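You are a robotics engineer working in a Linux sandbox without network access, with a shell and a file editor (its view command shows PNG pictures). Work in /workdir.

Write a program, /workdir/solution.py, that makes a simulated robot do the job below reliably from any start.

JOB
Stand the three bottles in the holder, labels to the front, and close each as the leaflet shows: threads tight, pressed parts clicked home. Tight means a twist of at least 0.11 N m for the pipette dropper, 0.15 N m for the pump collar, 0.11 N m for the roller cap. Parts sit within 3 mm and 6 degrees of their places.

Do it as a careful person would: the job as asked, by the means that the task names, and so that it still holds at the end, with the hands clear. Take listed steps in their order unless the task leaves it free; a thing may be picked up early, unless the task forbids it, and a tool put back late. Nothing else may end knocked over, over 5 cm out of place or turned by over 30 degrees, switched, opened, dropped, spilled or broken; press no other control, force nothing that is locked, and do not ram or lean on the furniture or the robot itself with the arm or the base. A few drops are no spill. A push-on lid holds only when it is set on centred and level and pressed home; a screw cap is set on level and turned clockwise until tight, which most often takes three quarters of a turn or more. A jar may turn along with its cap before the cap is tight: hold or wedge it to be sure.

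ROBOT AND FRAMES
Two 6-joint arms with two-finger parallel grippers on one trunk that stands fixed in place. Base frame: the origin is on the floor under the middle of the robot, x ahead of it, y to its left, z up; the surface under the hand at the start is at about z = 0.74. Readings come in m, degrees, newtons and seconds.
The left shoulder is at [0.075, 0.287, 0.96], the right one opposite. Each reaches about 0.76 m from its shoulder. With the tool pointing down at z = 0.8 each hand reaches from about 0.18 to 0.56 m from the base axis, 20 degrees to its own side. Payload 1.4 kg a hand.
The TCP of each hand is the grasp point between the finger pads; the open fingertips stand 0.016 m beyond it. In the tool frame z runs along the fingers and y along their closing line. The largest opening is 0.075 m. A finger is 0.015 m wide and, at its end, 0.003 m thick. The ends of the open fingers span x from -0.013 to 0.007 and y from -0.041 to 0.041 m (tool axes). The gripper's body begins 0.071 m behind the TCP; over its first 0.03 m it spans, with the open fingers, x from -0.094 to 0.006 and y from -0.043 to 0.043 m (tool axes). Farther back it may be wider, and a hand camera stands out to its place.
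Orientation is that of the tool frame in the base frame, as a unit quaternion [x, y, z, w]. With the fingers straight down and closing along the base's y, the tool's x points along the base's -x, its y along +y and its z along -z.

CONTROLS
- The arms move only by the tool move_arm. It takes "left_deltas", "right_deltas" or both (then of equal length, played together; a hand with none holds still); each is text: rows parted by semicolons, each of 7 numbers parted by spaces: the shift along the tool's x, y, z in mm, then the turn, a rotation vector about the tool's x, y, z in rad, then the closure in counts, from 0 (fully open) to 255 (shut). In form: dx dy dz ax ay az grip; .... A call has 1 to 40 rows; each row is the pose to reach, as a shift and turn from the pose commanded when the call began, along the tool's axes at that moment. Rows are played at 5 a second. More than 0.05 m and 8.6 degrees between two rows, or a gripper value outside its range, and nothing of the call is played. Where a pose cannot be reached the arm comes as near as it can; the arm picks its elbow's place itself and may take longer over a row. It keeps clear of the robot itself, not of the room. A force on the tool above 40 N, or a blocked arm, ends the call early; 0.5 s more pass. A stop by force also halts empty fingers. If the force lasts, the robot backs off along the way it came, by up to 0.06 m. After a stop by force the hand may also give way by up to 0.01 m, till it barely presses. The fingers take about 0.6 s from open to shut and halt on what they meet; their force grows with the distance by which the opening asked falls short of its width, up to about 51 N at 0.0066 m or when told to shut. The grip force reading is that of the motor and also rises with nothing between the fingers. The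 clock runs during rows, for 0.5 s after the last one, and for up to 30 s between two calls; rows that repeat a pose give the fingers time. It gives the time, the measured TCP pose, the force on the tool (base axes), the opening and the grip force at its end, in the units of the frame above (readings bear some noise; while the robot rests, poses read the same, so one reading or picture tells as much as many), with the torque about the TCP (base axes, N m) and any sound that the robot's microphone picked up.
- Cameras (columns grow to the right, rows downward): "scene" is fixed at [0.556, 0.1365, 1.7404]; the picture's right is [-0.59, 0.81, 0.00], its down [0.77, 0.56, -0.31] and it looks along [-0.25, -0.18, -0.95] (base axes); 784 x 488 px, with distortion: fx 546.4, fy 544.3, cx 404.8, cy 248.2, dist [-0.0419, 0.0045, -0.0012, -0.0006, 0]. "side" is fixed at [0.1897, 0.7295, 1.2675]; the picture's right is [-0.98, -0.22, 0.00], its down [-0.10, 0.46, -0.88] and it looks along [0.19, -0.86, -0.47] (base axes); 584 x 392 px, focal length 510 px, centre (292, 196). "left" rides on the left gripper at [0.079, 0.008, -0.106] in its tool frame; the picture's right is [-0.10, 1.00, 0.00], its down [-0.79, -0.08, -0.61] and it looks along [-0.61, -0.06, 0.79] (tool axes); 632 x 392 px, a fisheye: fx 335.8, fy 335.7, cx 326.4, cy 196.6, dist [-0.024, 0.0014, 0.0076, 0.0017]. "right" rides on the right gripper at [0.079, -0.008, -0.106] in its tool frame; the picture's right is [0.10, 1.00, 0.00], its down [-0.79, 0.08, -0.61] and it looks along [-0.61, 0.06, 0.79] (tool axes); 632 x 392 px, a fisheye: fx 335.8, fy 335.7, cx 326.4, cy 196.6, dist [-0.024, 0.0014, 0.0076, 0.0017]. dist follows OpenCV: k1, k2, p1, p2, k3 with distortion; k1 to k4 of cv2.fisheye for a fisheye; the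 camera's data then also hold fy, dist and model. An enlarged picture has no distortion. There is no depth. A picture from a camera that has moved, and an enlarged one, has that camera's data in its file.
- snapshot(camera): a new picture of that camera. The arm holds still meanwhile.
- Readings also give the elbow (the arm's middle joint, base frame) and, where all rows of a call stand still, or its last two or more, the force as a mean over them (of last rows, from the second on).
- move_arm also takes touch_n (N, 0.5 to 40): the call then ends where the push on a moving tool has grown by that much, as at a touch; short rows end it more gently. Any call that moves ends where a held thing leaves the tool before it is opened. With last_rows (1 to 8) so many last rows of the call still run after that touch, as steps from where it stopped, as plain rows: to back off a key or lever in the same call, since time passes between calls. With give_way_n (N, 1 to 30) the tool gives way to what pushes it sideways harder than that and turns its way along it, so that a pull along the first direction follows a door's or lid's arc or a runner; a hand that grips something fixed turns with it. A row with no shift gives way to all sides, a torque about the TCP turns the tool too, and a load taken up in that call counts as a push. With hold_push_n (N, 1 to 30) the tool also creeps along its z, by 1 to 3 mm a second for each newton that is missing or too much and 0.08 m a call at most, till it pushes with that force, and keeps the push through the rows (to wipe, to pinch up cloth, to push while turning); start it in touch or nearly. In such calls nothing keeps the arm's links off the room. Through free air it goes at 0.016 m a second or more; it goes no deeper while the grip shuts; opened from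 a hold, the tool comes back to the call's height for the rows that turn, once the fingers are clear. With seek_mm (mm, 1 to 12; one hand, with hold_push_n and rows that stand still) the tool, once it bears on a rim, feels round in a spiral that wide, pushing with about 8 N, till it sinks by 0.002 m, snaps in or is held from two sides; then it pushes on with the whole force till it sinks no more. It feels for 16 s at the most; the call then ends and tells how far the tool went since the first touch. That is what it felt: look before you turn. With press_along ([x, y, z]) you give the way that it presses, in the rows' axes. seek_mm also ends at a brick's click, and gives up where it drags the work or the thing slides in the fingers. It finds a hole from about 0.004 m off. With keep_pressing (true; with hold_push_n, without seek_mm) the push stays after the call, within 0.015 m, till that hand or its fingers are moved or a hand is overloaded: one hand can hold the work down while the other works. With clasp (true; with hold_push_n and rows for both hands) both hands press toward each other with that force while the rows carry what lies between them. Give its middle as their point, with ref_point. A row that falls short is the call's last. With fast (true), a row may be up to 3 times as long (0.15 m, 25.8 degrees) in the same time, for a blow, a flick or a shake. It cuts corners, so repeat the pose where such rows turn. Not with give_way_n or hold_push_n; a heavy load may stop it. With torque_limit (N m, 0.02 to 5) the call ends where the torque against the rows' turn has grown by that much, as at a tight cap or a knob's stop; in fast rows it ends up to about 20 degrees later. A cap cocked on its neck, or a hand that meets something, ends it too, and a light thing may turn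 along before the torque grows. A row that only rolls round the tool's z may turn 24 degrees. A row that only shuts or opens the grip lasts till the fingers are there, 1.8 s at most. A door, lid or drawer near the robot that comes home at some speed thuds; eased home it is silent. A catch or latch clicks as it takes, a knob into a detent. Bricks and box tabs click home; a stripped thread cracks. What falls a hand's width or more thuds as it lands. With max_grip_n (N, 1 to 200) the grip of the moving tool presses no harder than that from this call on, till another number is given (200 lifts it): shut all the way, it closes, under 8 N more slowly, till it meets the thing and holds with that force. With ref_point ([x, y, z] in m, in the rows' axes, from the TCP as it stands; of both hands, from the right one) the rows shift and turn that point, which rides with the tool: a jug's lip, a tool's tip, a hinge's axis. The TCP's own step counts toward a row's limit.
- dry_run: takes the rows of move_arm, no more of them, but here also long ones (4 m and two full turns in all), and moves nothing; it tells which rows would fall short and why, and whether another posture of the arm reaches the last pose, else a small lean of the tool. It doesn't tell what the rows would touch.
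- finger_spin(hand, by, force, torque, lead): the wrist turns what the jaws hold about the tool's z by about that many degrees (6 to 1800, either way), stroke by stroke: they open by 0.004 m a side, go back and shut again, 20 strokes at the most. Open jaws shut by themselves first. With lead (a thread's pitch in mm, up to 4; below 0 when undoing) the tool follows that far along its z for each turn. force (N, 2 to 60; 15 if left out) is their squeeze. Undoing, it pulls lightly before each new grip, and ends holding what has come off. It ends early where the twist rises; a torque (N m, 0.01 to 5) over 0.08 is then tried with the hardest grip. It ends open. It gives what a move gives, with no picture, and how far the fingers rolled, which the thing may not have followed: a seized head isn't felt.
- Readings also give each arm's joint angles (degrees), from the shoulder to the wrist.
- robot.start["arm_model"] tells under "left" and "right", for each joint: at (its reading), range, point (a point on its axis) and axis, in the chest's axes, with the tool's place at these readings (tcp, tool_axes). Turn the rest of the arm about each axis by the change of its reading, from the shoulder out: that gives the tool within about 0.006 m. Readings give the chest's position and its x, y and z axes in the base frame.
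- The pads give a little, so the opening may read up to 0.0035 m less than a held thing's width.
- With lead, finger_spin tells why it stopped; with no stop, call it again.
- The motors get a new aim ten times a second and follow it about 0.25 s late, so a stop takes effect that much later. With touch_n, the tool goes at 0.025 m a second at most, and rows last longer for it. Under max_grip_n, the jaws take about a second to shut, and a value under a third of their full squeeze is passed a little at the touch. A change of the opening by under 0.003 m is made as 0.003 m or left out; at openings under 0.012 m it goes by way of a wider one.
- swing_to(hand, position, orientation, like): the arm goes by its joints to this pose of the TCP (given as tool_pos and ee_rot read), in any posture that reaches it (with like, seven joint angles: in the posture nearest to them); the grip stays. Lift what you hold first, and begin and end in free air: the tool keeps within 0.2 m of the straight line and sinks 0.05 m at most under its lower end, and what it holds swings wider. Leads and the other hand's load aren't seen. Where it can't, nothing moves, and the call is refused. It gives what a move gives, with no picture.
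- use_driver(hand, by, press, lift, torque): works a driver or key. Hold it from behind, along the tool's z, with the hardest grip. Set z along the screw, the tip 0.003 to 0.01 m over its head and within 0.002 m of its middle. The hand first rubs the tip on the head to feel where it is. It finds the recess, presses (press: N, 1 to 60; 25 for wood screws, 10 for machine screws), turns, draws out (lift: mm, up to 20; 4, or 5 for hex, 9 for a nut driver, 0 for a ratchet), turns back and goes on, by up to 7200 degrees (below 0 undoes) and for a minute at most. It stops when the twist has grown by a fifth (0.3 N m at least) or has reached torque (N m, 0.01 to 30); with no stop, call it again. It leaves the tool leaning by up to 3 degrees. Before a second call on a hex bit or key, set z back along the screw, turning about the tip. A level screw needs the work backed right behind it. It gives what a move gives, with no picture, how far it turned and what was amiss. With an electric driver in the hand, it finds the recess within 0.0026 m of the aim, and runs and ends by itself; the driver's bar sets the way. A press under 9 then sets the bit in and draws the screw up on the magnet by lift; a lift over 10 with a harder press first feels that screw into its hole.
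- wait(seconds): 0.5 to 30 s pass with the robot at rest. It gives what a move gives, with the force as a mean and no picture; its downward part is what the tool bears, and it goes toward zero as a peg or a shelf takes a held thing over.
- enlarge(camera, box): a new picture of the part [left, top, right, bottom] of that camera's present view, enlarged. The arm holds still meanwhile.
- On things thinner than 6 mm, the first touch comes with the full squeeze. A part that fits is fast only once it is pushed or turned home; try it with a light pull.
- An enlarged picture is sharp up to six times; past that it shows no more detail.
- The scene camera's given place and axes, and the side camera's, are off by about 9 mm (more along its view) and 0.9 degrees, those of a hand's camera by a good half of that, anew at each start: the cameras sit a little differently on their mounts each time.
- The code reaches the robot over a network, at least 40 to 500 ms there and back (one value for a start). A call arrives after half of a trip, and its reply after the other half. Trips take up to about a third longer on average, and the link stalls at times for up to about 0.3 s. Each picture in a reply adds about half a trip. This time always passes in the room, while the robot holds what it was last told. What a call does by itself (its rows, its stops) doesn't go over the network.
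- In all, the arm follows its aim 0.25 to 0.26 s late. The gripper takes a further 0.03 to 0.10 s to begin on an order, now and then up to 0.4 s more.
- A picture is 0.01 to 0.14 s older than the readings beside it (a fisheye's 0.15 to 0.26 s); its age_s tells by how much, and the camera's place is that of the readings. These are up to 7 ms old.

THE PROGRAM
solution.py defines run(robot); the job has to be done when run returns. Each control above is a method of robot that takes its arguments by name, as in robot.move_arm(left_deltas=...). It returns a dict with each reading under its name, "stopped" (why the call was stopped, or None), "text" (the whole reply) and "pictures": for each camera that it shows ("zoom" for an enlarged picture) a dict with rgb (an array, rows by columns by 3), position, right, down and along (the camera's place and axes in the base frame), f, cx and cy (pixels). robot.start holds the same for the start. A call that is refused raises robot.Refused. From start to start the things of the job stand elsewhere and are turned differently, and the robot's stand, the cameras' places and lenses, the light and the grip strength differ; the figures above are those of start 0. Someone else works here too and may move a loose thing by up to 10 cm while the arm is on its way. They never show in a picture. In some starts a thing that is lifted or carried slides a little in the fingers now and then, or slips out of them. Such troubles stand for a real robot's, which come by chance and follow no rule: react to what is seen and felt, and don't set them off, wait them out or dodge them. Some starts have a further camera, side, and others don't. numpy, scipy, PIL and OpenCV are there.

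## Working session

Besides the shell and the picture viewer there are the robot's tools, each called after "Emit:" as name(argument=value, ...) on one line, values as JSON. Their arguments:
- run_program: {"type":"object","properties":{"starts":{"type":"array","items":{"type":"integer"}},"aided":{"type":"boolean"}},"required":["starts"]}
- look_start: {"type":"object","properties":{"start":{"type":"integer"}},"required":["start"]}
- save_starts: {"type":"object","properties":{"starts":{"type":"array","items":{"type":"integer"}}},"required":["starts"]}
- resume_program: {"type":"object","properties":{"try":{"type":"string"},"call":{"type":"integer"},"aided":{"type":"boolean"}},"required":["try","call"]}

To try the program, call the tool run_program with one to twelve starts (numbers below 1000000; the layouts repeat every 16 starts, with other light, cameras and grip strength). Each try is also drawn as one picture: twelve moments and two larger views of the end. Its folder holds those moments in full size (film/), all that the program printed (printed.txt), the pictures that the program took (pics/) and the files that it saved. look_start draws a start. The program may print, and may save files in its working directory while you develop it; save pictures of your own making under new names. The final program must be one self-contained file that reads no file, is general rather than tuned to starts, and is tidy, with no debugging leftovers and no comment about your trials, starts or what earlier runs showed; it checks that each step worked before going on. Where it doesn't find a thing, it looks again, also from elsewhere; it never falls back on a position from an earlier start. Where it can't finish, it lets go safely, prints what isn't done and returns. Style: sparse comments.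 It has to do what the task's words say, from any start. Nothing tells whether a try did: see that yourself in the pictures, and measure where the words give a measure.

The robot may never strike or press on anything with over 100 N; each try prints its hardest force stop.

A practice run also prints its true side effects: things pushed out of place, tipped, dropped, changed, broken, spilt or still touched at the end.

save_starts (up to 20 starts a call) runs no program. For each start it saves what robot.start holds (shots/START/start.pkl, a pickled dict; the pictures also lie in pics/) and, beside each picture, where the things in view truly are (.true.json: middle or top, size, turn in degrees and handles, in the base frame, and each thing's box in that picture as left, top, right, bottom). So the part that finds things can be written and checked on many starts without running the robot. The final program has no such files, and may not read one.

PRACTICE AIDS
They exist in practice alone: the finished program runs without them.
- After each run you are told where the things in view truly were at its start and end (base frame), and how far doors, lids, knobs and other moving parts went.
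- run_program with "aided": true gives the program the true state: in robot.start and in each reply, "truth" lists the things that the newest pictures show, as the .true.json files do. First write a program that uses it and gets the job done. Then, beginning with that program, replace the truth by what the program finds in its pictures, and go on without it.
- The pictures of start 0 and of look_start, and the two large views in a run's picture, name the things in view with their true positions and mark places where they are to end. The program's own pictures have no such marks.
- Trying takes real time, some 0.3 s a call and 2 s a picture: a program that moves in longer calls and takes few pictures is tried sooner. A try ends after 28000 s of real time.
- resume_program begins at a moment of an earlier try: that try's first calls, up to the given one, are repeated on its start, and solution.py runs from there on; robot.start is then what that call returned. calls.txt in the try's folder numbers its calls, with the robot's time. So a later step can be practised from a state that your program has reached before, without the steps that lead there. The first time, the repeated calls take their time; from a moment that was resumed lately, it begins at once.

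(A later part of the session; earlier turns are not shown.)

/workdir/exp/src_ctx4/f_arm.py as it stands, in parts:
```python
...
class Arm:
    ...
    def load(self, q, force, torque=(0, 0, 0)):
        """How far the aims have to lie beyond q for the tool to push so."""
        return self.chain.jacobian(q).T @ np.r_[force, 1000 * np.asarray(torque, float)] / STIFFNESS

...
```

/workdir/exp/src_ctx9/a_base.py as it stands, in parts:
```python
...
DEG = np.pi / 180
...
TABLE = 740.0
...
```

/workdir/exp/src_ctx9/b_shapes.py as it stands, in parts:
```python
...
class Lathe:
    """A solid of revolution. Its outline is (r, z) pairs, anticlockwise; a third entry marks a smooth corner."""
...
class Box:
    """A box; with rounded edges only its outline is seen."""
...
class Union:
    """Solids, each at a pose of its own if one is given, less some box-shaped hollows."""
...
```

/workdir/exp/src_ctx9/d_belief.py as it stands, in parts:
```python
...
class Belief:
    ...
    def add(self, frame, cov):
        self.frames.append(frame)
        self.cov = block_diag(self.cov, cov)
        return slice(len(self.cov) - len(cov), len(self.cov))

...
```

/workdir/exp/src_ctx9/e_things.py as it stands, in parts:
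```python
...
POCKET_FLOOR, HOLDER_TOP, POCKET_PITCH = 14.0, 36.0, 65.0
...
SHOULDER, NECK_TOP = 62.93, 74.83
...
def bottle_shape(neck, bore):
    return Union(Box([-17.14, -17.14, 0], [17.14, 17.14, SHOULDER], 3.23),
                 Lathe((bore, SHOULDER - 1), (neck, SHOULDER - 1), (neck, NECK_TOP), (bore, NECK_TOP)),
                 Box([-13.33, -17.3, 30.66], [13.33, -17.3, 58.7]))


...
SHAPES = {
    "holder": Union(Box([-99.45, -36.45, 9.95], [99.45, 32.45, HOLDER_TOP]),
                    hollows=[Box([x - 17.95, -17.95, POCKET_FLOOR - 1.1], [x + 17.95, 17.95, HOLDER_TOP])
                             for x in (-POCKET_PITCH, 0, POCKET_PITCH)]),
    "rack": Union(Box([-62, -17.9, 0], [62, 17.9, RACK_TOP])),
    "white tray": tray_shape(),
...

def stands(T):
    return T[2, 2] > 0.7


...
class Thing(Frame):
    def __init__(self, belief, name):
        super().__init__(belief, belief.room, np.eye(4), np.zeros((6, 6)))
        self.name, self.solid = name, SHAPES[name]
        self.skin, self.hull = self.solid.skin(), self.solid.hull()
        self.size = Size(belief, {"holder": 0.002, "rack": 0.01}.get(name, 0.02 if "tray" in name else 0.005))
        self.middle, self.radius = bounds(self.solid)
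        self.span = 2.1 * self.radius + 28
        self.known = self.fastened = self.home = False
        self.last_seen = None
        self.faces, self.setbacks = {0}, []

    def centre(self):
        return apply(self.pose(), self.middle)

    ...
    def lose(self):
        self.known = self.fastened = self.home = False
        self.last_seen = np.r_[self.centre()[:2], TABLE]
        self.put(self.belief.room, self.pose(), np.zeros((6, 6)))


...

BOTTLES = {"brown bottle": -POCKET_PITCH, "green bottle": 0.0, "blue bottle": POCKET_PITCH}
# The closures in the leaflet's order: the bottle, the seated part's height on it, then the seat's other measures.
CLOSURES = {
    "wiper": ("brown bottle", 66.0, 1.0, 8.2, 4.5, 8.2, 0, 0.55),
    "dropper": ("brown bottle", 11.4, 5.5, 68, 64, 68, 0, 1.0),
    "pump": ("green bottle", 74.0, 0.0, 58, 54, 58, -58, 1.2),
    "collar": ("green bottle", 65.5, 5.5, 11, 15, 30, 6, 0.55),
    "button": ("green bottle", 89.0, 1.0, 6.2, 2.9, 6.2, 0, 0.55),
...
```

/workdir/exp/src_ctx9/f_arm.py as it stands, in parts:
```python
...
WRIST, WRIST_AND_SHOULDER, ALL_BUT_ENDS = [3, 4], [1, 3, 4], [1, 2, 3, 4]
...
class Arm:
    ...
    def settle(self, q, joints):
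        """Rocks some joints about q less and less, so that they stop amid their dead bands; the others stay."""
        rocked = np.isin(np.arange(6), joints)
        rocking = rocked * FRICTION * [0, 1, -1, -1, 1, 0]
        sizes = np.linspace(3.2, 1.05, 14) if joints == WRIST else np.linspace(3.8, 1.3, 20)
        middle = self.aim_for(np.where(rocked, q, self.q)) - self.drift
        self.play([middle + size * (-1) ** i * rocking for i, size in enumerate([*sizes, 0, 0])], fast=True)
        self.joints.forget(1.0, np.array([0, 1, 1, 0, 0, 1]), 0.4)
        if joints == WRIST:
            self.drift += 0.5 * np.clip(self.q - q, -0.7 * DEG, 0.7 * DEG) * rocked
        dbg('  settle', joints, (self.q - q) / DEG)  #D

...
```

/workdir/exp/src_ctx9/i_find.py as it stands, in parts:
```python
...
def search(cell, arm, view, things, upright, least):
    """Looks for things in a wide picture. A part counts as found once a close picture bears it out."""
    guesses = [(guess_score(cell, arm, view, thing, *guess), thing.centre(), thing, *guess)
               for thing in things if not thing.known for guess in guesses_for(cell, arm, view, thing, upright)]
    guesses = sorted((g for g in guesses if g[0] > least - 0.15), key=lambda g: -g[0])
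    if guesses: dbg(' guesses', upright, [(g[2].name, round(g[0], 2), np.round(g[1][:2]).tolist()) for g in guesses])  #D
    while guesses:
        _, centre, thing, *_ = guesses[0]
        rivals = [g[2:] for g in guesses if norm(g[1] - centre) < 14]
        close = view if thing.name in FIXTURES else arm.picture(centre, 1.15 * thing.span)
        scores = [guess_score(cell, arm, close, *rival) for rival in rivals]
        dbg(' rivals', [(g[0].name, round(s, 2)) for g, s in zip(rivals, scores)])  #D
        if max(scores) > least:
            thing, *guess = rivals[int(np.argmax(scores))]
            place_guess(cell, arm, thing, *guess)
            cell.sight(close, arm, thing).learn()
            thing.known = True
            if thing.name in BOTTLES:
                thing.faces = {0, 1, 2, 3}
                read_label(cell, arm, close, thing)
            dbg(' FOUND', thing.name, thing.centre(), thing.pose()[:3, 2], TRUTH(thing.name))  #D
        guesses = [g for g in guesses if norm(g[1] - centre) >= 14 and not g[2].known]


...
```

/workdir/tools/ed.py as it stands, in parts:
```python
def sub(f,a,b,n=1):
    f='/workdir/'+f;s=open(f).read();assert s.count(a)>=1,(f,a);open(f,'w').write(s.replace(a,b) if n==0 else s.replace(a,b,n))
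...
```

```bash
cd /workdir && sed -n 120,183p src/b_shapes.py; cat exp/dev.py; cat tools/mk.py
```

```text
        half = self.half + self.radius
        P = np.stack(np.meshgrid(*(np.linspace(-1, 1, int(h / 4) + 2) for h in half)), -1).reshape(-1, 3)
        return self.middle + P[np.abs(P).max(1) == 1] * half


class Union:
    """Solids, each at a pose of its own if one is given, less some box-shaped hollows."""

    def __init__(self, *members, hollows=()):
        self.members = [m if isinstance(m, tuple) else (m, np.eye(4)) for m in members]
        self.hollows = hollows

    def inside(self, P):
        hit = np.zeros(P.shape[:-1], bool)
        for solid, T in self.members:
            hit |= solid.inside(apply(inv(T), P))
        for hollow in self.hollows:
            hit &= hollow.depth(P) < -0.1
        return hit

    def edges(self, eye, step):
        out = [hollow.edges(eye, step) for hollow in self.hollows]
        for solid, T in self.members:
            P, t = solid.edges(apply(inv(T), eye), step)
            out.append((apply(T, P), t @ T[:3, :3].T))
        return stacked(out)

    def hull(self):
        return np.vstack([apply(T, solid.hull()) for solid, T in self.members])

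    def skin(self):
        return np.vstack([apply(T, solid.skin()) for solid, T in self.members])


class Fingers:
    """Both fingers in the tool's frame, at an opening."""

    # Corners of one finger, with y counted from its tip's inner face.
    OUTER = np.array([[6.12, 3.11, 14.28], [6.12, 7.82, -12.04], [6.12, 24.03, -51.0]])
    BACK = np.array([[-13.46, -0.1, 6.12], [-47.12, 1.96, -30.6]])
    TIP = np.array([[6.12, 0.0, 15.81], [6.12, 2.55, 15.81]])

    def __init__(self, width, margin=0.0):
        self.margin = margin
        self.width = 1.02 * width

    def inside(self, P):
        x, y, z = P[..., 0], np.abs(P[..., 1]) - self.width / 2, P[..., 2]
        outer = np.interp(z, self.OUTER[::-1, 2], self.OUTER[::-1, 1])
        inner = np.interp(z, self.BACK[::-1, 2], self.BACK[::-1, 1])
        back = np.interp(z, [-55, -30, 16], [-94, -48, -6])
        m = self.margin - 0.3
        finger = (y > inner - min(m, 0.1)) & (y < outer + m) & (x > back - 1.4 * m) & (z < self.TIP[0, 2] + m)
        body = (z < -60 + m) & (x > -94 - m) & (np.abs(P[..., 1]) < np.maximum(43, self.width / 2 + 22) + m)
        return (finger | body) & (x < self.OUTER[0, 0] + m)

    def edges(self, eye, step):
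        lines = [self.OUTER[:2], self.OUTER[1:], self.BACK, self.TIP]
        gap = np.array([0, self.width / 2, 0])
        return stacked(line_points((a + gap) * [1, s, 1], (b + gap) * [1, s, 1], step * share, trim)
                       for (a, b), share, trim in zip(lines, (1, 1.5, 2, 0.15), (2, 3, 2, 0.7)) for s in (-1, 1))

    def hull(self):
        return Box([-46, -self.width / 2 - 24, -50], [6, self.width / 2 + 24, 16]).hull()
import base64, zlib, traceback
NAMES={'capping holder':'holder','dropper show bottle':'brown bottle','spray show bottle':'green bottle','roller show bottle':'blue bottle','spray pump':'pump','neck wiper':'wiper','pipette dropper':'dropper','pump collar':'collar','spray button':'button','spray cover':'cover','roller ball':'ball','roller cap':'cap','closure tray':'rack','show bottle tray':'white tray'}
DBG['truth']={}
def TRUTH(n):
    t=DBG['truth'].get(n)
    return '' if t is None else '<%s %s y%d t%d>'%(n[:6],np.round(np.r_[t['centre'][:2],t['foot_top_z']]*1000).astype(int),t['yaw'],t['tilt'])
def truepose(t):
    n=NAMES[t['name']];c=np.array(t['centre'])*1000;R=rot_z(t['yaw']*DEG)
    if n=='holder': return pose([*c[:2],740],R)@pose([0,2,0])
    if n=='rack': return pose([*c[:2],744],R)@pose([0,72,0])
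    if n=='white tray': return pose([*c[:2],744],R)
    if n=='dropper' and t['tilt']>30: return pose(c,rot_z((t['yaw']-90)*DEG)@rot([0,t['tilt']*DEG,0]))@pose([0,0,-49.5])
    return pose([*c[:2],808 if n=='pump' else 744],R)
def from_truth(cell):
    for n,t in DBG['truth'].items():
        th=cell.things[n];th.known=True;th.put(cell.belief.room,truepose(t),doubt(1.5,.1,.1,.7) if n!='dropper' else doubt(2,2,3,0))
SKIP=('belief','cell','robot','solid','skin','hull','at','things','arms','frames','seats','holder')
def _enc(cell,v):
    if isinstance(v,list) and v and isinstance(v[0],Grasp): return []
    if isinstance(v,(Frame,Size)): return('@f',cell.belief.frames.index(v))
    if isinstance(v,Arm): return('@a',cell.arms.index(v))
    if isinstance(v,Grasp): return('#g',cell.arms.index(v.arm),v.part.name,HOLDS[v.part.name].index(v.hold),v.spin,v.lean)
    return v
def _dec(cell,v):
    if isinstance(v,tuple) and len(v)==2 and isinstance(v[0],str) and v[0][0]=='@': return (cell.belief.frames if v[0]=='@f' else cell.arms)[v[1]]
    if isinstance(v,tuple) and len(v)==6 and v[0]=='#g': return Grasp(cell.arms[v[1]],cell.things[v[2]],HOLDS[v[2]][v[3]],v[4],v[5])
    return v
def state(cell):
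    def d(o):
        o=dict(vars(o))
        if 'chain' in o: o['chain']=vars(o['chain'])
        if 'lens' in o: o['lens']={k:v for k,v in o['lens'].items() if k!='rgb'}
        return {k:_enc(cell,v) for k,v in o.items() if k not in SKIP}
    return dict(objs=[d(o) for o in[cell]+cell.arms+cell.belief.frames],cov=cell.belief.cov)
def restore(cell,S):
    fr=cell.belief.frames
    if len(S['objs'])<len(fr)+3:
        k=fr.index(cell.things['white tray']);new=fr[k:k+4];del fr[k:k+4];fr+=new;at=0
        for f in fr: n=f.at.stop-f.at.start;f.at=slice(at,at+n);at+=n
        cell.belief.cov[-14:]=cell.belief.cov[:,-14:]=0;cell.belief.cov[-1,-1]=cell.belief.cov[-8,-8]=4e-4
    for o,d in zip([cell]+cell.arms+cell.belief.frames,S['objs']):
        for k,v in d.items():
            if k=='chain': c=Chain.__new__(Chain);vars(c).update(v);v=c
            if k=='lens': v=dict(v,rgb=np.zeros((392,632,3),np.uint8))
            if k!='held': setattr(o,k,_dec(cell,v))
    n=len(S['cov']);cell.belief.cov[:n,:n]=S['cov']
def MARK(tag):
    dbg('=====',tag,'t=%.0f'%DBG.get('clock',0),'real %.0f'%(time.time()-DBG['t0']));dump('mark',(tag,zlib.compress(pickle.dumps(state(DBG['cell'])))))
_call=Cell.call
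def _logged(self,name,**k):
    DBG['calls']+=1;r=_call(self,name,**k);DBG['cell']=self
    if r.get('clock') is not None: DBG['clock']=r['clock']
    for t in r.get('truth') or[]:
        if t['name'] in NAMES: DBG['truth'][NAMES[t['name']]]=t
    extra=[l for l in r['text'].split('\n') if l and not l.startswith(('clock','left_','right_','chest','left joints','right joints','truth','stops so far'))]
    if name not in('enlarge','snapshot') and(extra or r['stopped']): dbg('  TEXT',str(extra)[:400])
    return r
Cell.call=_logged
def _flush():
    if DBG.get('pic') is not None:
        P=DBG['pic'];P['fits']=[(_name(s),T,g,[(_name(b),B) for b,B in bl]) for s,T,g,bl in DBG['draw']];dump('pic',P)
    DBG['pic']=None;DBG['draw']=[]
def _name(s):
    return('F',s.width/1.02,s.margin) if isinstance(s,Fingers) else([n for n in SHAPES if SHAPES[n] is s]+['?'])[0]
_view=as_view
def as_view(p):
    v=_view(p);_flush();DBG['npic']+=1;cv2.imwrite('p%03d.jpg'%DBG['npic'],np.asarray(p['rgb'])[:,:,::-1],[1,97,cv2.IMWRITE_JPEG_SAMPLING_FACTOR,cv2.IMWRITE_JPEG_SAMPLING_FACTOR_444])
    DBG['pic']=dict({k:v for k,v in p.items() if k!='rgb'},n=DBG['npic'],at=DBG['calls'],truth=dict(DBG['truth']),state=zlib.compress(pickle.dumps(state(DBG['cell']))) if DBG.get('keep') else None);dbg(' pic',DBG['npic'],'f %d'%p['f'])
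    return v
def begin(robot):
    DBG['t0']=time.time()
    for t in robot.start.get('truth') or[]:
        if t['name'] in NAMES: DBG['truth'][NAMES[t['name']]]=t
    if RESUME:
        calls,start,S=pickle.loads(base64.b64decode(RESUME));now=robot.start
        class R:
            def __getattr__(s,k): return start if k=='start' else getattr(robot,k)
        cell=Cell(R());cell.robot=robot;restore(cell,pickle.loads(zlib.decompress(S)));DBG['calls']=0;DBG['base']=calls;dump('start',start)
    else:
        cell=Cell(robot);dump('start',{k:({c:dict(p,rgb=p['rgb'][:1,:1]) for c,p in v.items()} if k=='pictures' else v) for k,v in robot.start.items()})
    DBG['cell']=cell
    return cell
def steps(cell,*todo):
    for tag,f in todo:
        MARK(tag)
        try: f()
        except Exception as e:
            dbg('FAILED',traceback.format_exc()[-700:]);print('FAILED',tag,repr(e));break
    MARK('end');_flush()
import sys,glob,base64
sys.path.insert(0,'/workdir')
from tools.lib import *
# mk.py main.py [run tag]  -> dev solution.py (optionally resumed from a mark)
main=sys.argv[1];res=''
if len(sys.argv)>2:
    L=load(sys.argv[2]);st=[x for k,c,x in L if k=='start'][0];c,x=[(c,x) for k,c,x in L if k=='mark' and (x[0]==sys.argv[3] or str(c)==sys.argv[3])][-1]
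    res=base64.b64encode(pickle.dumps((c,st,x[1]))).decode();n=len(open(rd(sys.argv[2])+'/calls.txt').read().strip().split('\n'));last=max(c for k,c,x in L)
    print('resume',rd(sys.argv[2]),'call',n-last+c)
txt='\n\n'.join(open(f).read() for f in sorted(glob.glob('/workdir/src/*.py'))+['/workdir/exp/dev.py',main])+'\nRESUME=%r\n'%res
compile(txt,'solution.py','exec');open('/workdir/solution.py','w').write(txt)
```

```bash
cd /workdir && cat src/c_vision.py; sed -n '/^class Sighting/,$p' src/d_belief.py
```

```text
# ---------------------------------------------------------------- seeing

RAY_STEPS = np.cumsum(0.4 * 1.075 ** np.arange(48))


class Fit:
    """A pose in the camera's frame, what the picture tells of it, and the share of its edges that were found,
    in all and on its weakest side."""

    def __init__(self, T, info, hits, outward):
        self.T, self.info, self.count = T, info, len(hits)
        self.support = float(hits.sum() / max(self.count, 1))
        sides = np.arange(8) * np.pi / 4
        weights = np.maximum(outward @ [np.cos(sides), np.sin(sides)], 0) ** 6
        shares = (hits @ weights + 0.3) / (weights.sum(0) + 1)
        self.weakest = float(shares[weights.sum(0) > 2].min(initial=self.support))


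class View:
    """An undistorted picture. Poses that its methods take are in the camera's frame."""

    def __init__(self, rgb, f, centre):
        self.rgb, self.f, self.centre = np.asarray(rgb, np.float32), f, centre
        self.size = np.array(self.rgb.shape[1::-1])
        self.maps = {}
        self.soft = cv2.GaussianBlur(self.rgb, (0, 0), 1.0)
        self.gx = cv2.Sobel(self.soft, cv2.CV_32F, 1, 0, scale=0.125)
        self.gy = cv2.Sobel(self.soft, cv2.CV_32F, 0, 1, scale=0.125)
        self.slope = np.sqrt((self.gx ** 2 + self.gy ** 2).sum(2))
        self.grain = max(0.35, float(np.percentile(self.slope[::4, ::4], 40)))

    def reduced(self, k):
        """The picture k times smaller, in which only strong edges count."""
        if k > 1 and -k not in self.maps:
            w, h = self.size // k
            rgb = self.rgb[:h * k, :w * k].reshape(h, k, w, k, 3).mean((1, 3))
            small = View(rgb, self.f / k, (self.centre + 0.5) / k - 0.5)
            small.grain = max(small.grain, 0.005 * float(np.percentile(rgb, 80)))
            self.maps[-k] = small
        return self.maps.get(-k, self)

    def project(self, P):
        return P[..., :2] / np.maximum(P[..., 2:], 1.0) * self.f + self.centre

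    def on_level(self, camera, uv, z):
        d = np.c_[(uv - self.centre) / self.f, np.ones(len(uv))] @ camera[:3, :3].T
        return camera[:3, 3] + d * (z - camera[2, 3]) / np.minimum(d[:, 2:], -1e-6)

    def shows(self, uv, border=4):
        return ((uv > border) & (uv < self.size - 1 - border)).all(-1)

    def sample(self, image, uv):
        uv = np.asarray(uv, np.float32)
        flat = uv.reshape(len(uv), -1, 2)
        got = cv2.remap(image, flat[..., 0], flat[..., 1], cv2.INTER_LINEAR, borderMode=cv2.BORDER_REPLICATE)
        return got.reshape(uv.shape[:-1] + image.shape[2:])

    def hidden(self, P, blockers):
        hit, rays = np.zeros(len(P), bool), unit(P)
        for solid, T in blockers:
            middle, radius = bounds(solid)
            ahead = ((P - apply(T, middle)) * rays).sum(1)
            near = (np.linalg.norm(np.cross(rays, apply(T, middle)), axis=1) < radius) & (ahead > -radius) & ~hit
            if near.any():
                ahead = ahead[near, None]
                steps = np.where(ahead > radius, ahead + np.linspace(-radius, radius, len(RAY_STEPS)), RAY_STEPS)
                hit[near] = solid.inside(apply(inv(T), P[near, None] - rays[near, None] * steps[..., None])).any(1)
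        return hit

    def visible_edges(self, solid, T, blockers=(), gap=5.0, whole=False):
        P, t = solid.edges(inv(T)[:3, 3], gap * norm(T[:3, 3]) / self.f)
        Q = apply(T, P)
        keep = (self.shows(self.project(Q)) | whole) & (Q[:, 2] > 20)
        keep &= np.linalg.norm(np.cross(unit(Q), t @ T[:3, :3].T), axis=1) > 0.25
        keep[keep] = ~self.hidden(Q[keep], [(solid, T), *blockers])
        return P[keep], t[keep]

    def outline(self, P, t, T):
        Q = apply(T, P)
        uv = self.project(Q)
        along = unit(self.project(Q + 0.05 * t @ T[:3, :3].T) - uv)
        return Q, uv, np.c_[-along[:, 1], along[:, 0]]

    def nearest_edges(self, uv, n, reach):
        """Along each normal: the offset of the likeliest edge, and how clear that edge is."""
        s = np.arange(-reach - 1, reach + 1.01, 0.5)
        at = uv[:, None] + s[:, None] * n[:, None]
        side = np.c_[n[:, 1], -n[:, 0]][:, None]
        gx = sum(self.sample(self.gx, at + k * side) for k in (-1.5, 0, 1.5)) / 3
        gy = sum(self.sample(self.gy, at + k * side) for k in (-1.5, 0, 1.5)) / 3
        nx, ny = n[:, 0, None, None], n[:, 1, None, None]
        across = np.linalg.norm(gx * nx + gy * ny, axis=2)
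        askew = np.linalg.norm(gy * nx - gx * ny, axis=2)
        a, b, c = across[:, :-4], across[:, 2:-2], across[:, 4:]
        peak = (b >= across[:, 1:-3]) & (b > across[:, 3:-1]) & (askew[:, 2:-2] < 0.5 * b)
        clear = np.where(peak, b ** 2 / (b ** 2 + (3 * self.grain) ** 2), 0)
        best = (clear * b ** 0.25 * np.exp(-0.7 * (s[2:-2] / reach) ** 2)).argmax(1)
        rows = np.arange(len(uv))
        a, b, c = a[rows, best], b[rows, best], c[rows, best]
        shift = np.clip(0.5 * (c - a) / np.maximum(2 * b - a - c, 1e-6), -0.6, 0.6)
        return s[2:-2][best] + shift, clear[rows, best]

    def refine(self, solid, T, prior, mean=None, blockers=(), reach=6.0, gap=4.0):
        """Moves the solid until its edges lie on those of the picture."""
        mean = T if mean is None else mean
        for k, r in enumerate(np.r_[np.geomspace(reach, 2.0, 6), 2.0]):
            if k % 3 == 0:
                P, t = self.visible_edges(solid, T, blockers, gap)
            if len(P) < 8:
                return Fit(T, np.zeros((6, 6)), np.zeros(0), np.zeros((0, 2)))
            Q, uv, n = self.outline(P, t, T)
            off, clear = self.nearest_edges(uv, n, r)
            g = np.c_[n, -(n * Q[:, :2]).sum(1) / Q[:, 2]] * self.f / Q[:, 2:] @ T[:3, :3]
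            J = np.c_[g, np.cross(P, g)]
            pull, x = twist(inv(T) @ mean), np.zeros(6)
            for scale in (r / 2, r / 3, r / 4):
                w = clear / (1 + ((off - J @ x) / scale) ** 2) ** 2 * min(1.0, 40 / len(P)) / (0.15 * r) ** 2
                info = J.T @ (w[:, None] * J)
                x = np.linalg.solve(info + prior, J.T @ (w * off) + prior @ pull)
            T = T @ from_twist(x)
        outward = n * np.sign(((uv - uv.mean(0)) * n).sum(1))[:, None]
        near = np.clip(0.2 * self.f / Q[:, 2], 0.8, 1.3)
        return Fit(T, info, clear * np.exp(-0.5 * ((off - J @ x) / near) ** 2), outward)

    def edge_maps(self, slack):
        """For each of twelve directions: how clear an edge lies within slack pixels."""
        if slack not in self.maps:
            xx, xy, yy = (self.gx ** 2).sum(2), (self.gx * self.gy).sum(2), (self.gy ** 2).sum(2)
            total = xx + yy + 1e-6
            clear = total / (total + (4 * self.grain) ** 2 + 0.5 * cv2.GaussianBlur(total, (0, 0), 2.5))
            disc = cv2.getStructuringElement(cv2.MORPH_ELLIPSE, (2 * slack + 1,) * 2)
            maps = []
            for a in np.arange(12) * np.pi / 12:
                c, s = np.float32(np.cos(a)), np.float32(np.sin(a))
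                share = np.square(np.square(np.square((xx * c * c + 2 * xy * c * s + yy * s * s) / total)))
                m = cv2.GaussianBlur(cv2.dilate(clear * share, disc), (0, 0), 0.5 * slack + 0.3)
                m[[0, -1]] = m[:, [0, -1]] = 0.15
                maps.append(m)
            self.maps[slack] = np.array(maps)
        return self.maps[slack]

    def match(self, solid, T, shifts, slack, blockers=(), most=120, whole=False):
        """How well the solid's edges agree with the picture for each of many shifts of it."""
        P, t = self.visible_edges(solid, T, blockers, max(4.0, 4 * bounds(solid)[1] * self.f / norm(T[:3, 3]) / most), whole)
        if len(P) < 8:
            return np.zeros(len(shifts))
        some = np.unique(np.linspace(0, len(P) - 1, most).astype(int))
        Q, _, n = self.outline(P[some], t[some], T)
        which = np.round(np.arctan2(n[:, 1], n[:, 0]) * 12 / np.pi).astype(int) % 12
        uv = np.clip(self.project(Q + shifts[:, None]) + 0.5, 0, self.size - 1).astype(int)
        return self.edge_maps(slack)[which, uv[..., 1], uv[..., 0]].mean(1)

    def search(self, solid, T, cov, blockers=(), tries=3):
        """Fits the solid at the places that match best among those that the covariance allows."""
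        middle, radius = bounds(solid)
        centre = apply(T, middle)
        ray, pixel = unit(centre), centre[2] / self.f
        side = unit(np.cross([0, 1, 0], ray))
        axes = np.array([side, np.cross(ray, side), ray])
        A = axes @ T[:3, :3] @ adjoint(pose(-middle))[:3]
        S = A @ cov @ A.T
        slope = np.linalg.solve(S[:2, :2], S[:2, 2])
        within = 3.5 * np.sqrt(np.diag(S)[:2]) + 2.0
        slack = int(np.clip(round(within.max() / pixel / 25), 1, 4))
        step = max(1.5 * slack * pixel, within.max() / 30)
        deep = step * norm(centre) / radius
        grid = np.stack(np.meshgrid(*(np.arange(-int(w / s), int(w / s) + 1) * s for w, s in (
            (within[0], step), (within[1], step), (3 * np.sqrt(S[2, 2] - slope @ S[:2, 2]), deep)))), -1)
        grid[..., 2] += grid[..., :2] @ slope
        shifts = grid.reshape(-1, 3) @ axes
        values, ways = np.linalg.eigh(cov[3:, 3:] * ([[1, 1, 0], [1, 1, 0], [0, 0, 0]] if isinstance(solid, Lathe) else 1))
        turns = [np.zeros(3)]
        for sigma, way in zip(np.sqrt(values[1:]), ways.T[1:]):
            n = min(2, int(sigma * radius / pixel / (3 + 2 * slack)))
            turns = [v + way * k * 2 * sigma / (n + 0.5) for v in turns for k in range(-n, n + 1)]
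        starts = [T @ turned(np.eye(4), v, middle) for v in turns]
        score = np.array([self.match(solid, start, shifts, slack, blockers).reshape(grid.shape[:3]) for start in starts])
        tops = np.flatnonzero((score == ndimage.maximum_filter(score, (1, 3, 3, 3))) & (score >= 0.85 * score.max()))
        tops = tops[np.argsort(-score.ravel()[tops])[:tries]]
        prior = np.linalg.inv(2 * cov)
        fits = [self.refine(solid, shifted(starts[i // len(shifts)], shifts[i % len(shifts)]), prior, T, blockers, 4.0 + slack)
                for i in tops]
        return max(fits, key=lambda fit: fit.support)


def as_view(picture):
    return View(picture["rgb"], float(picture["f"]), np.array([picture["cx"], picture["cy"]]) - 0.5)


def camera_pose(picture):
    axes = np.array([picture["right"], picture["down"], picture["along"]], float).T
    return pose(np.array(picture["position"], float) * 1000, Rotation.from_matrix(axes).as_matrix())
class Sighting:
    """What a picture shows of a solid where its frame is thought to be. Slips are frames that may have moved
    unseen, each with a covariance."""

    def __init__(self, view, camera, frame, solid, blockers=(), slips=()):
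        self.frame, self.slips, self.support, self.surprise = frame, slips, 0.0, 0.0
        T, H, _ = frame.belief.relative(camera, frame)
        H[:3, frame.size.at] += inv(T)[:3, 3:]
        T[:3, 3] /= 1 + frame.size.share
        cov = H @ frame.belief.cov @ H.T + doubt(0.1, 0.1, 0.1, 0.1)
        cov += sum(H[:, slipped.at] @ slip @ H[:, slipped.at].T for slipped, slip in slips)
        middle, radius = bounds(solid)
        centre = apply(T, middle)
        if centre[2] < 30 or not view.shows(view.project(centre), -radius * view.f / centre[2] / 2):
            return
        self.fit = fit = view.search(solid, T, cov, blockers)
        ray, pixel = unit(centre) @ T[:3, :3], centre[2] / view.f
        floor = doubt(0.2 * pixel, 0.2 * pixel, *[np.hypot(0.25 * pixel / radius / DEG, 0.08)] * 2)
        floor[:3, :3] += np.outer(ray, ray) * (norm(centre) * (0.25 * pixel / radius + 0.0008)) ** 2
        A, prior = adjoint(pose(middle)), np.linalg.inv(cov)
        soften = np.linalg.inv(np.eye(6) + fit.info @ A @ floor @ A.T)
        info, pull = soften @ fit.info, soften @ (fit.info + prior / 2) @ twist(inv(T) @ fit.T)
        step = np.linalg.solve(prior + info, pull)
        self.surprise, self.lesson = np.sqrt(step @ prior @ step), (H, info, pull)
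        if fit.count >= (45 if slips else 15) and self.surprise < 7:
            self.support = fit.support
        self.note = ('  fit', getattr(frame, 'name', 'fingers'), 'SLIP' * bool(slips), 'sup %.2f weak %.2f n %d surprise %.1f' % (fit.support, fit.weakest, fit.count, self.surprise), np.r_[step[:3], step[3:] / DEG], 'size %.1f%%' % (100 * frame.size.share))  #D
        self.drawn = [solid, fit.T, False, blockers]; DBG['draw'].append(self.drawn)  #D

    def learn(self):
        self.drawn[2] = True; dbg(*self.note)  #D
        for slipped, slip in self.slips:
            slipped.loosen(slip)
        self.frame.belief.update(*self.lesson)
```

```bash
cd /workdir && python3 - <<'E'
import sys; sys.path.insert(0,'tools')
from ed import *
# drift, collar
sub('src/f_arm.py','''        if joints == WRIST:
            self.drift += 0.5 * np.clip(self.q - q, -0.7 * DEG, 0.7 * DEG) * rocked
''','''        shaken = rocked if joints == WRIST else np.isin(np.arange(6), ALL_BUT_ENDS)
        self.drift += 0.5 * np.clip(self.q - q, -0.7 * DEG, 0.7 * DEG) * shaken
''')
sub('src/e_things.py','"collar": ("green bottle", 65.5, 5.5, 11, 15, 30, 6, 0.55)','"collar": ("green bottle", 65.5, 5.5, 11, 9.6, 30, 6, 0.55)')
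# label-free bottles
sub('src/e_things.py','''                 Lathe((bore, SHOULDER - 1), (neck, SHOULDER - 1), (neck, NECK_TOP), (bore, NECK_TOP)),
                 Box([-13.33, -17.3, 30.66], [13.33, -17.3, 58.7]))
''','''                 Lathe((bore, SHOULDER - 1), (neck, SHOULDER - 1), (neck, NECK_TOP), (bore, NECK_TOP)))
''')
sub('src/e_things.py','''BOTTLES = {"brown bottle": -POCKET_PITCH, "green bottle": 0.0, "blue bottle": POCKET_PITCH}
''','')
sub('src/e_things.py','''

def stands(T):''','''BOTTLES = {"brown bottle": -POCKET_PITCH, "green bottle": 0.0, "blue bottle": POCKET_PITCH}
LABELLED = {name: Union(SHAPES[name], Box([-13.33, -17.3, 30.66], [13.33, -17.3, 58.7])) for name in BOTTLES}


def stands(T):''')
sub('src/e_things.py','''        self.name, self.solid = name, SHAPES[name]
''','''        self.name, self.setbacks = name, []
        self.forget_label()
''')
sub('src/e_things.py','''        self.faces, self.setbacks = {0}, []

''','''
    def forget_label(self):
        self.faces = {0, 1, 2, 3} if self.name in BOTTLES else {0}

    @property
    def solid(self):
        return LABELLED[self.name] if self.name in BOTTLES and len(self.faces) == 1 else SHAPES[self.name]

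''')
sub('src/e_things.py','''        self.last_seen = np.r_[self.centre()[:2], TABLE]
''','''        self.last_seen = np.r_[self.centre()[:2], TABLE]
        self.forget_label()
''')
sub('src/i_find.py','''                thing.faces = {0, 1, 2, 3}
''','')
sub('exp/dev.py',"th=cell.things[n];th.known=True;","th=cell.things[n];th.known=True;th.faces={0};")
sub('exp/dev.py',"if SHAPES[n] is s]","if SHAPES[n] is s or LABELLED.get(n) is s]")
E
sed -n 1,113p src/a_base.py | grep -n "^def \|^import\|^from\|^[A-Z_]* =" ; python3 - <<'E'
import json,glob,collections
S=collections.defaultdict(set)
for s in range(32):
  for f in glob.glob(f'/workdir/shots/{s}/pics/*.true.json'):
    j=json.load(open(f))
    for t in (j if isinstance(j,list) else j['things']):
        if not any(k in t['name'] for k in('bottle','spray','roller','pump','wiper','dropper','capping','closure')) or 'leaflet' in t['name']: S[s%16].add((t['name'][-12:],tuple(t['centre'][:2]),tuple(t.get('size',[0,0])[:2])))
for k in range(16): print(k,sorted(S[k]))
E
```

```text
2:from contextlib import suppress
4:import cv2
5:import numpy as np
6:from scipy import ndimage
7:from scipy.linalg import block_diag
8:from scipy.spatial import cKDTree
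9:from scipy.spatial.transform import Rotation
10:import pickle, time, os  #D
13:DEG = np.pi / 180
14:UP = np.array([0.0, 0.0, 1.0])
15:TABLE = 740.0
16:FINGERS_DOWN = np.diag([-1.0, 1.0, -1.0])
18:DBG = dict(text=[], pics=[], reads=[], calls=0, npic=0, draw=[])  #D
19:def dbg(*a):  #D
22:def dump(kind, x):  #D
36:def rot(v):
40:def rotvec(R):
44:def rot_z(a):
48:def pose(p=(0, 0, 0), R=None):
56:def inv(T):
60:def apply(T, P):
64:def shifted(T, d):
68:def raised(T, h):
72:def turned(T, v, about):
77:def between(A, B, s):
82:def twist(T):
86:def from_twist(x):
90:def adjoint(T):
97:def norm(v):
101:def unit(v):
106:def wrap(a):
110:def bearing(v):
0 [('face cloth', (0.546, 0.416), (0, 0)), ('ttle leaflet', (0.673, -0.16), (0.42, 0.193))]
1 []
2 [('e cloth tray', (0.595, 0.365), (0.19, 0.21)), ('face cloth', (0.596, 0.366), (0, 0))]
3 []
4 []
5 [('e cloth tray', (0.595, 0.365), (0.19, 0.21)), ('face cloth', (0.596, 0.366), (0, 0))]
6 [('e cloth tray', (0.595, 0.365), (0.19, 0.21)), ('face cloth', (0.596, 0.366), (0, 0))]
7 [('e cloth tray', (0.595, 0.365), (0.19, 0.21)), ('face cloth', (0.596, 0.366), (0, 0))]
8 [('e cloth tray', (0.595, 0.465), (0.19, 0.21)), ('face cloth', (0.596, 0.466), (0, 0))]
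9 [('e cloth tray', (0.595, 0.315), (0.19, 0.21)), ('face cloth', (0.596, 0.316), (0, 0)), ('ttle leaflet', (0.689, -0.291), (0.42, 0.193))]
10 [('e cloth tray', (0.645, 0.365), (0.19, 0.21)), ('face cloth', (0.646, 0.366), (0, 0))]
11 []
12 []
13 [('ttle leaflet', (0.728, 0.009), (0.42, 0.193))]
14 [('e cloth tray', (0.645, 0.465), (0.19, 0.21)), ('face cloth', (0.646, 0.466), (0, 0))]
15 [('e cloth tray', (0.645, 0.515), (0.19, 0.21)), ('face cloth', (0.646, 0.516), (0, 0))]
```

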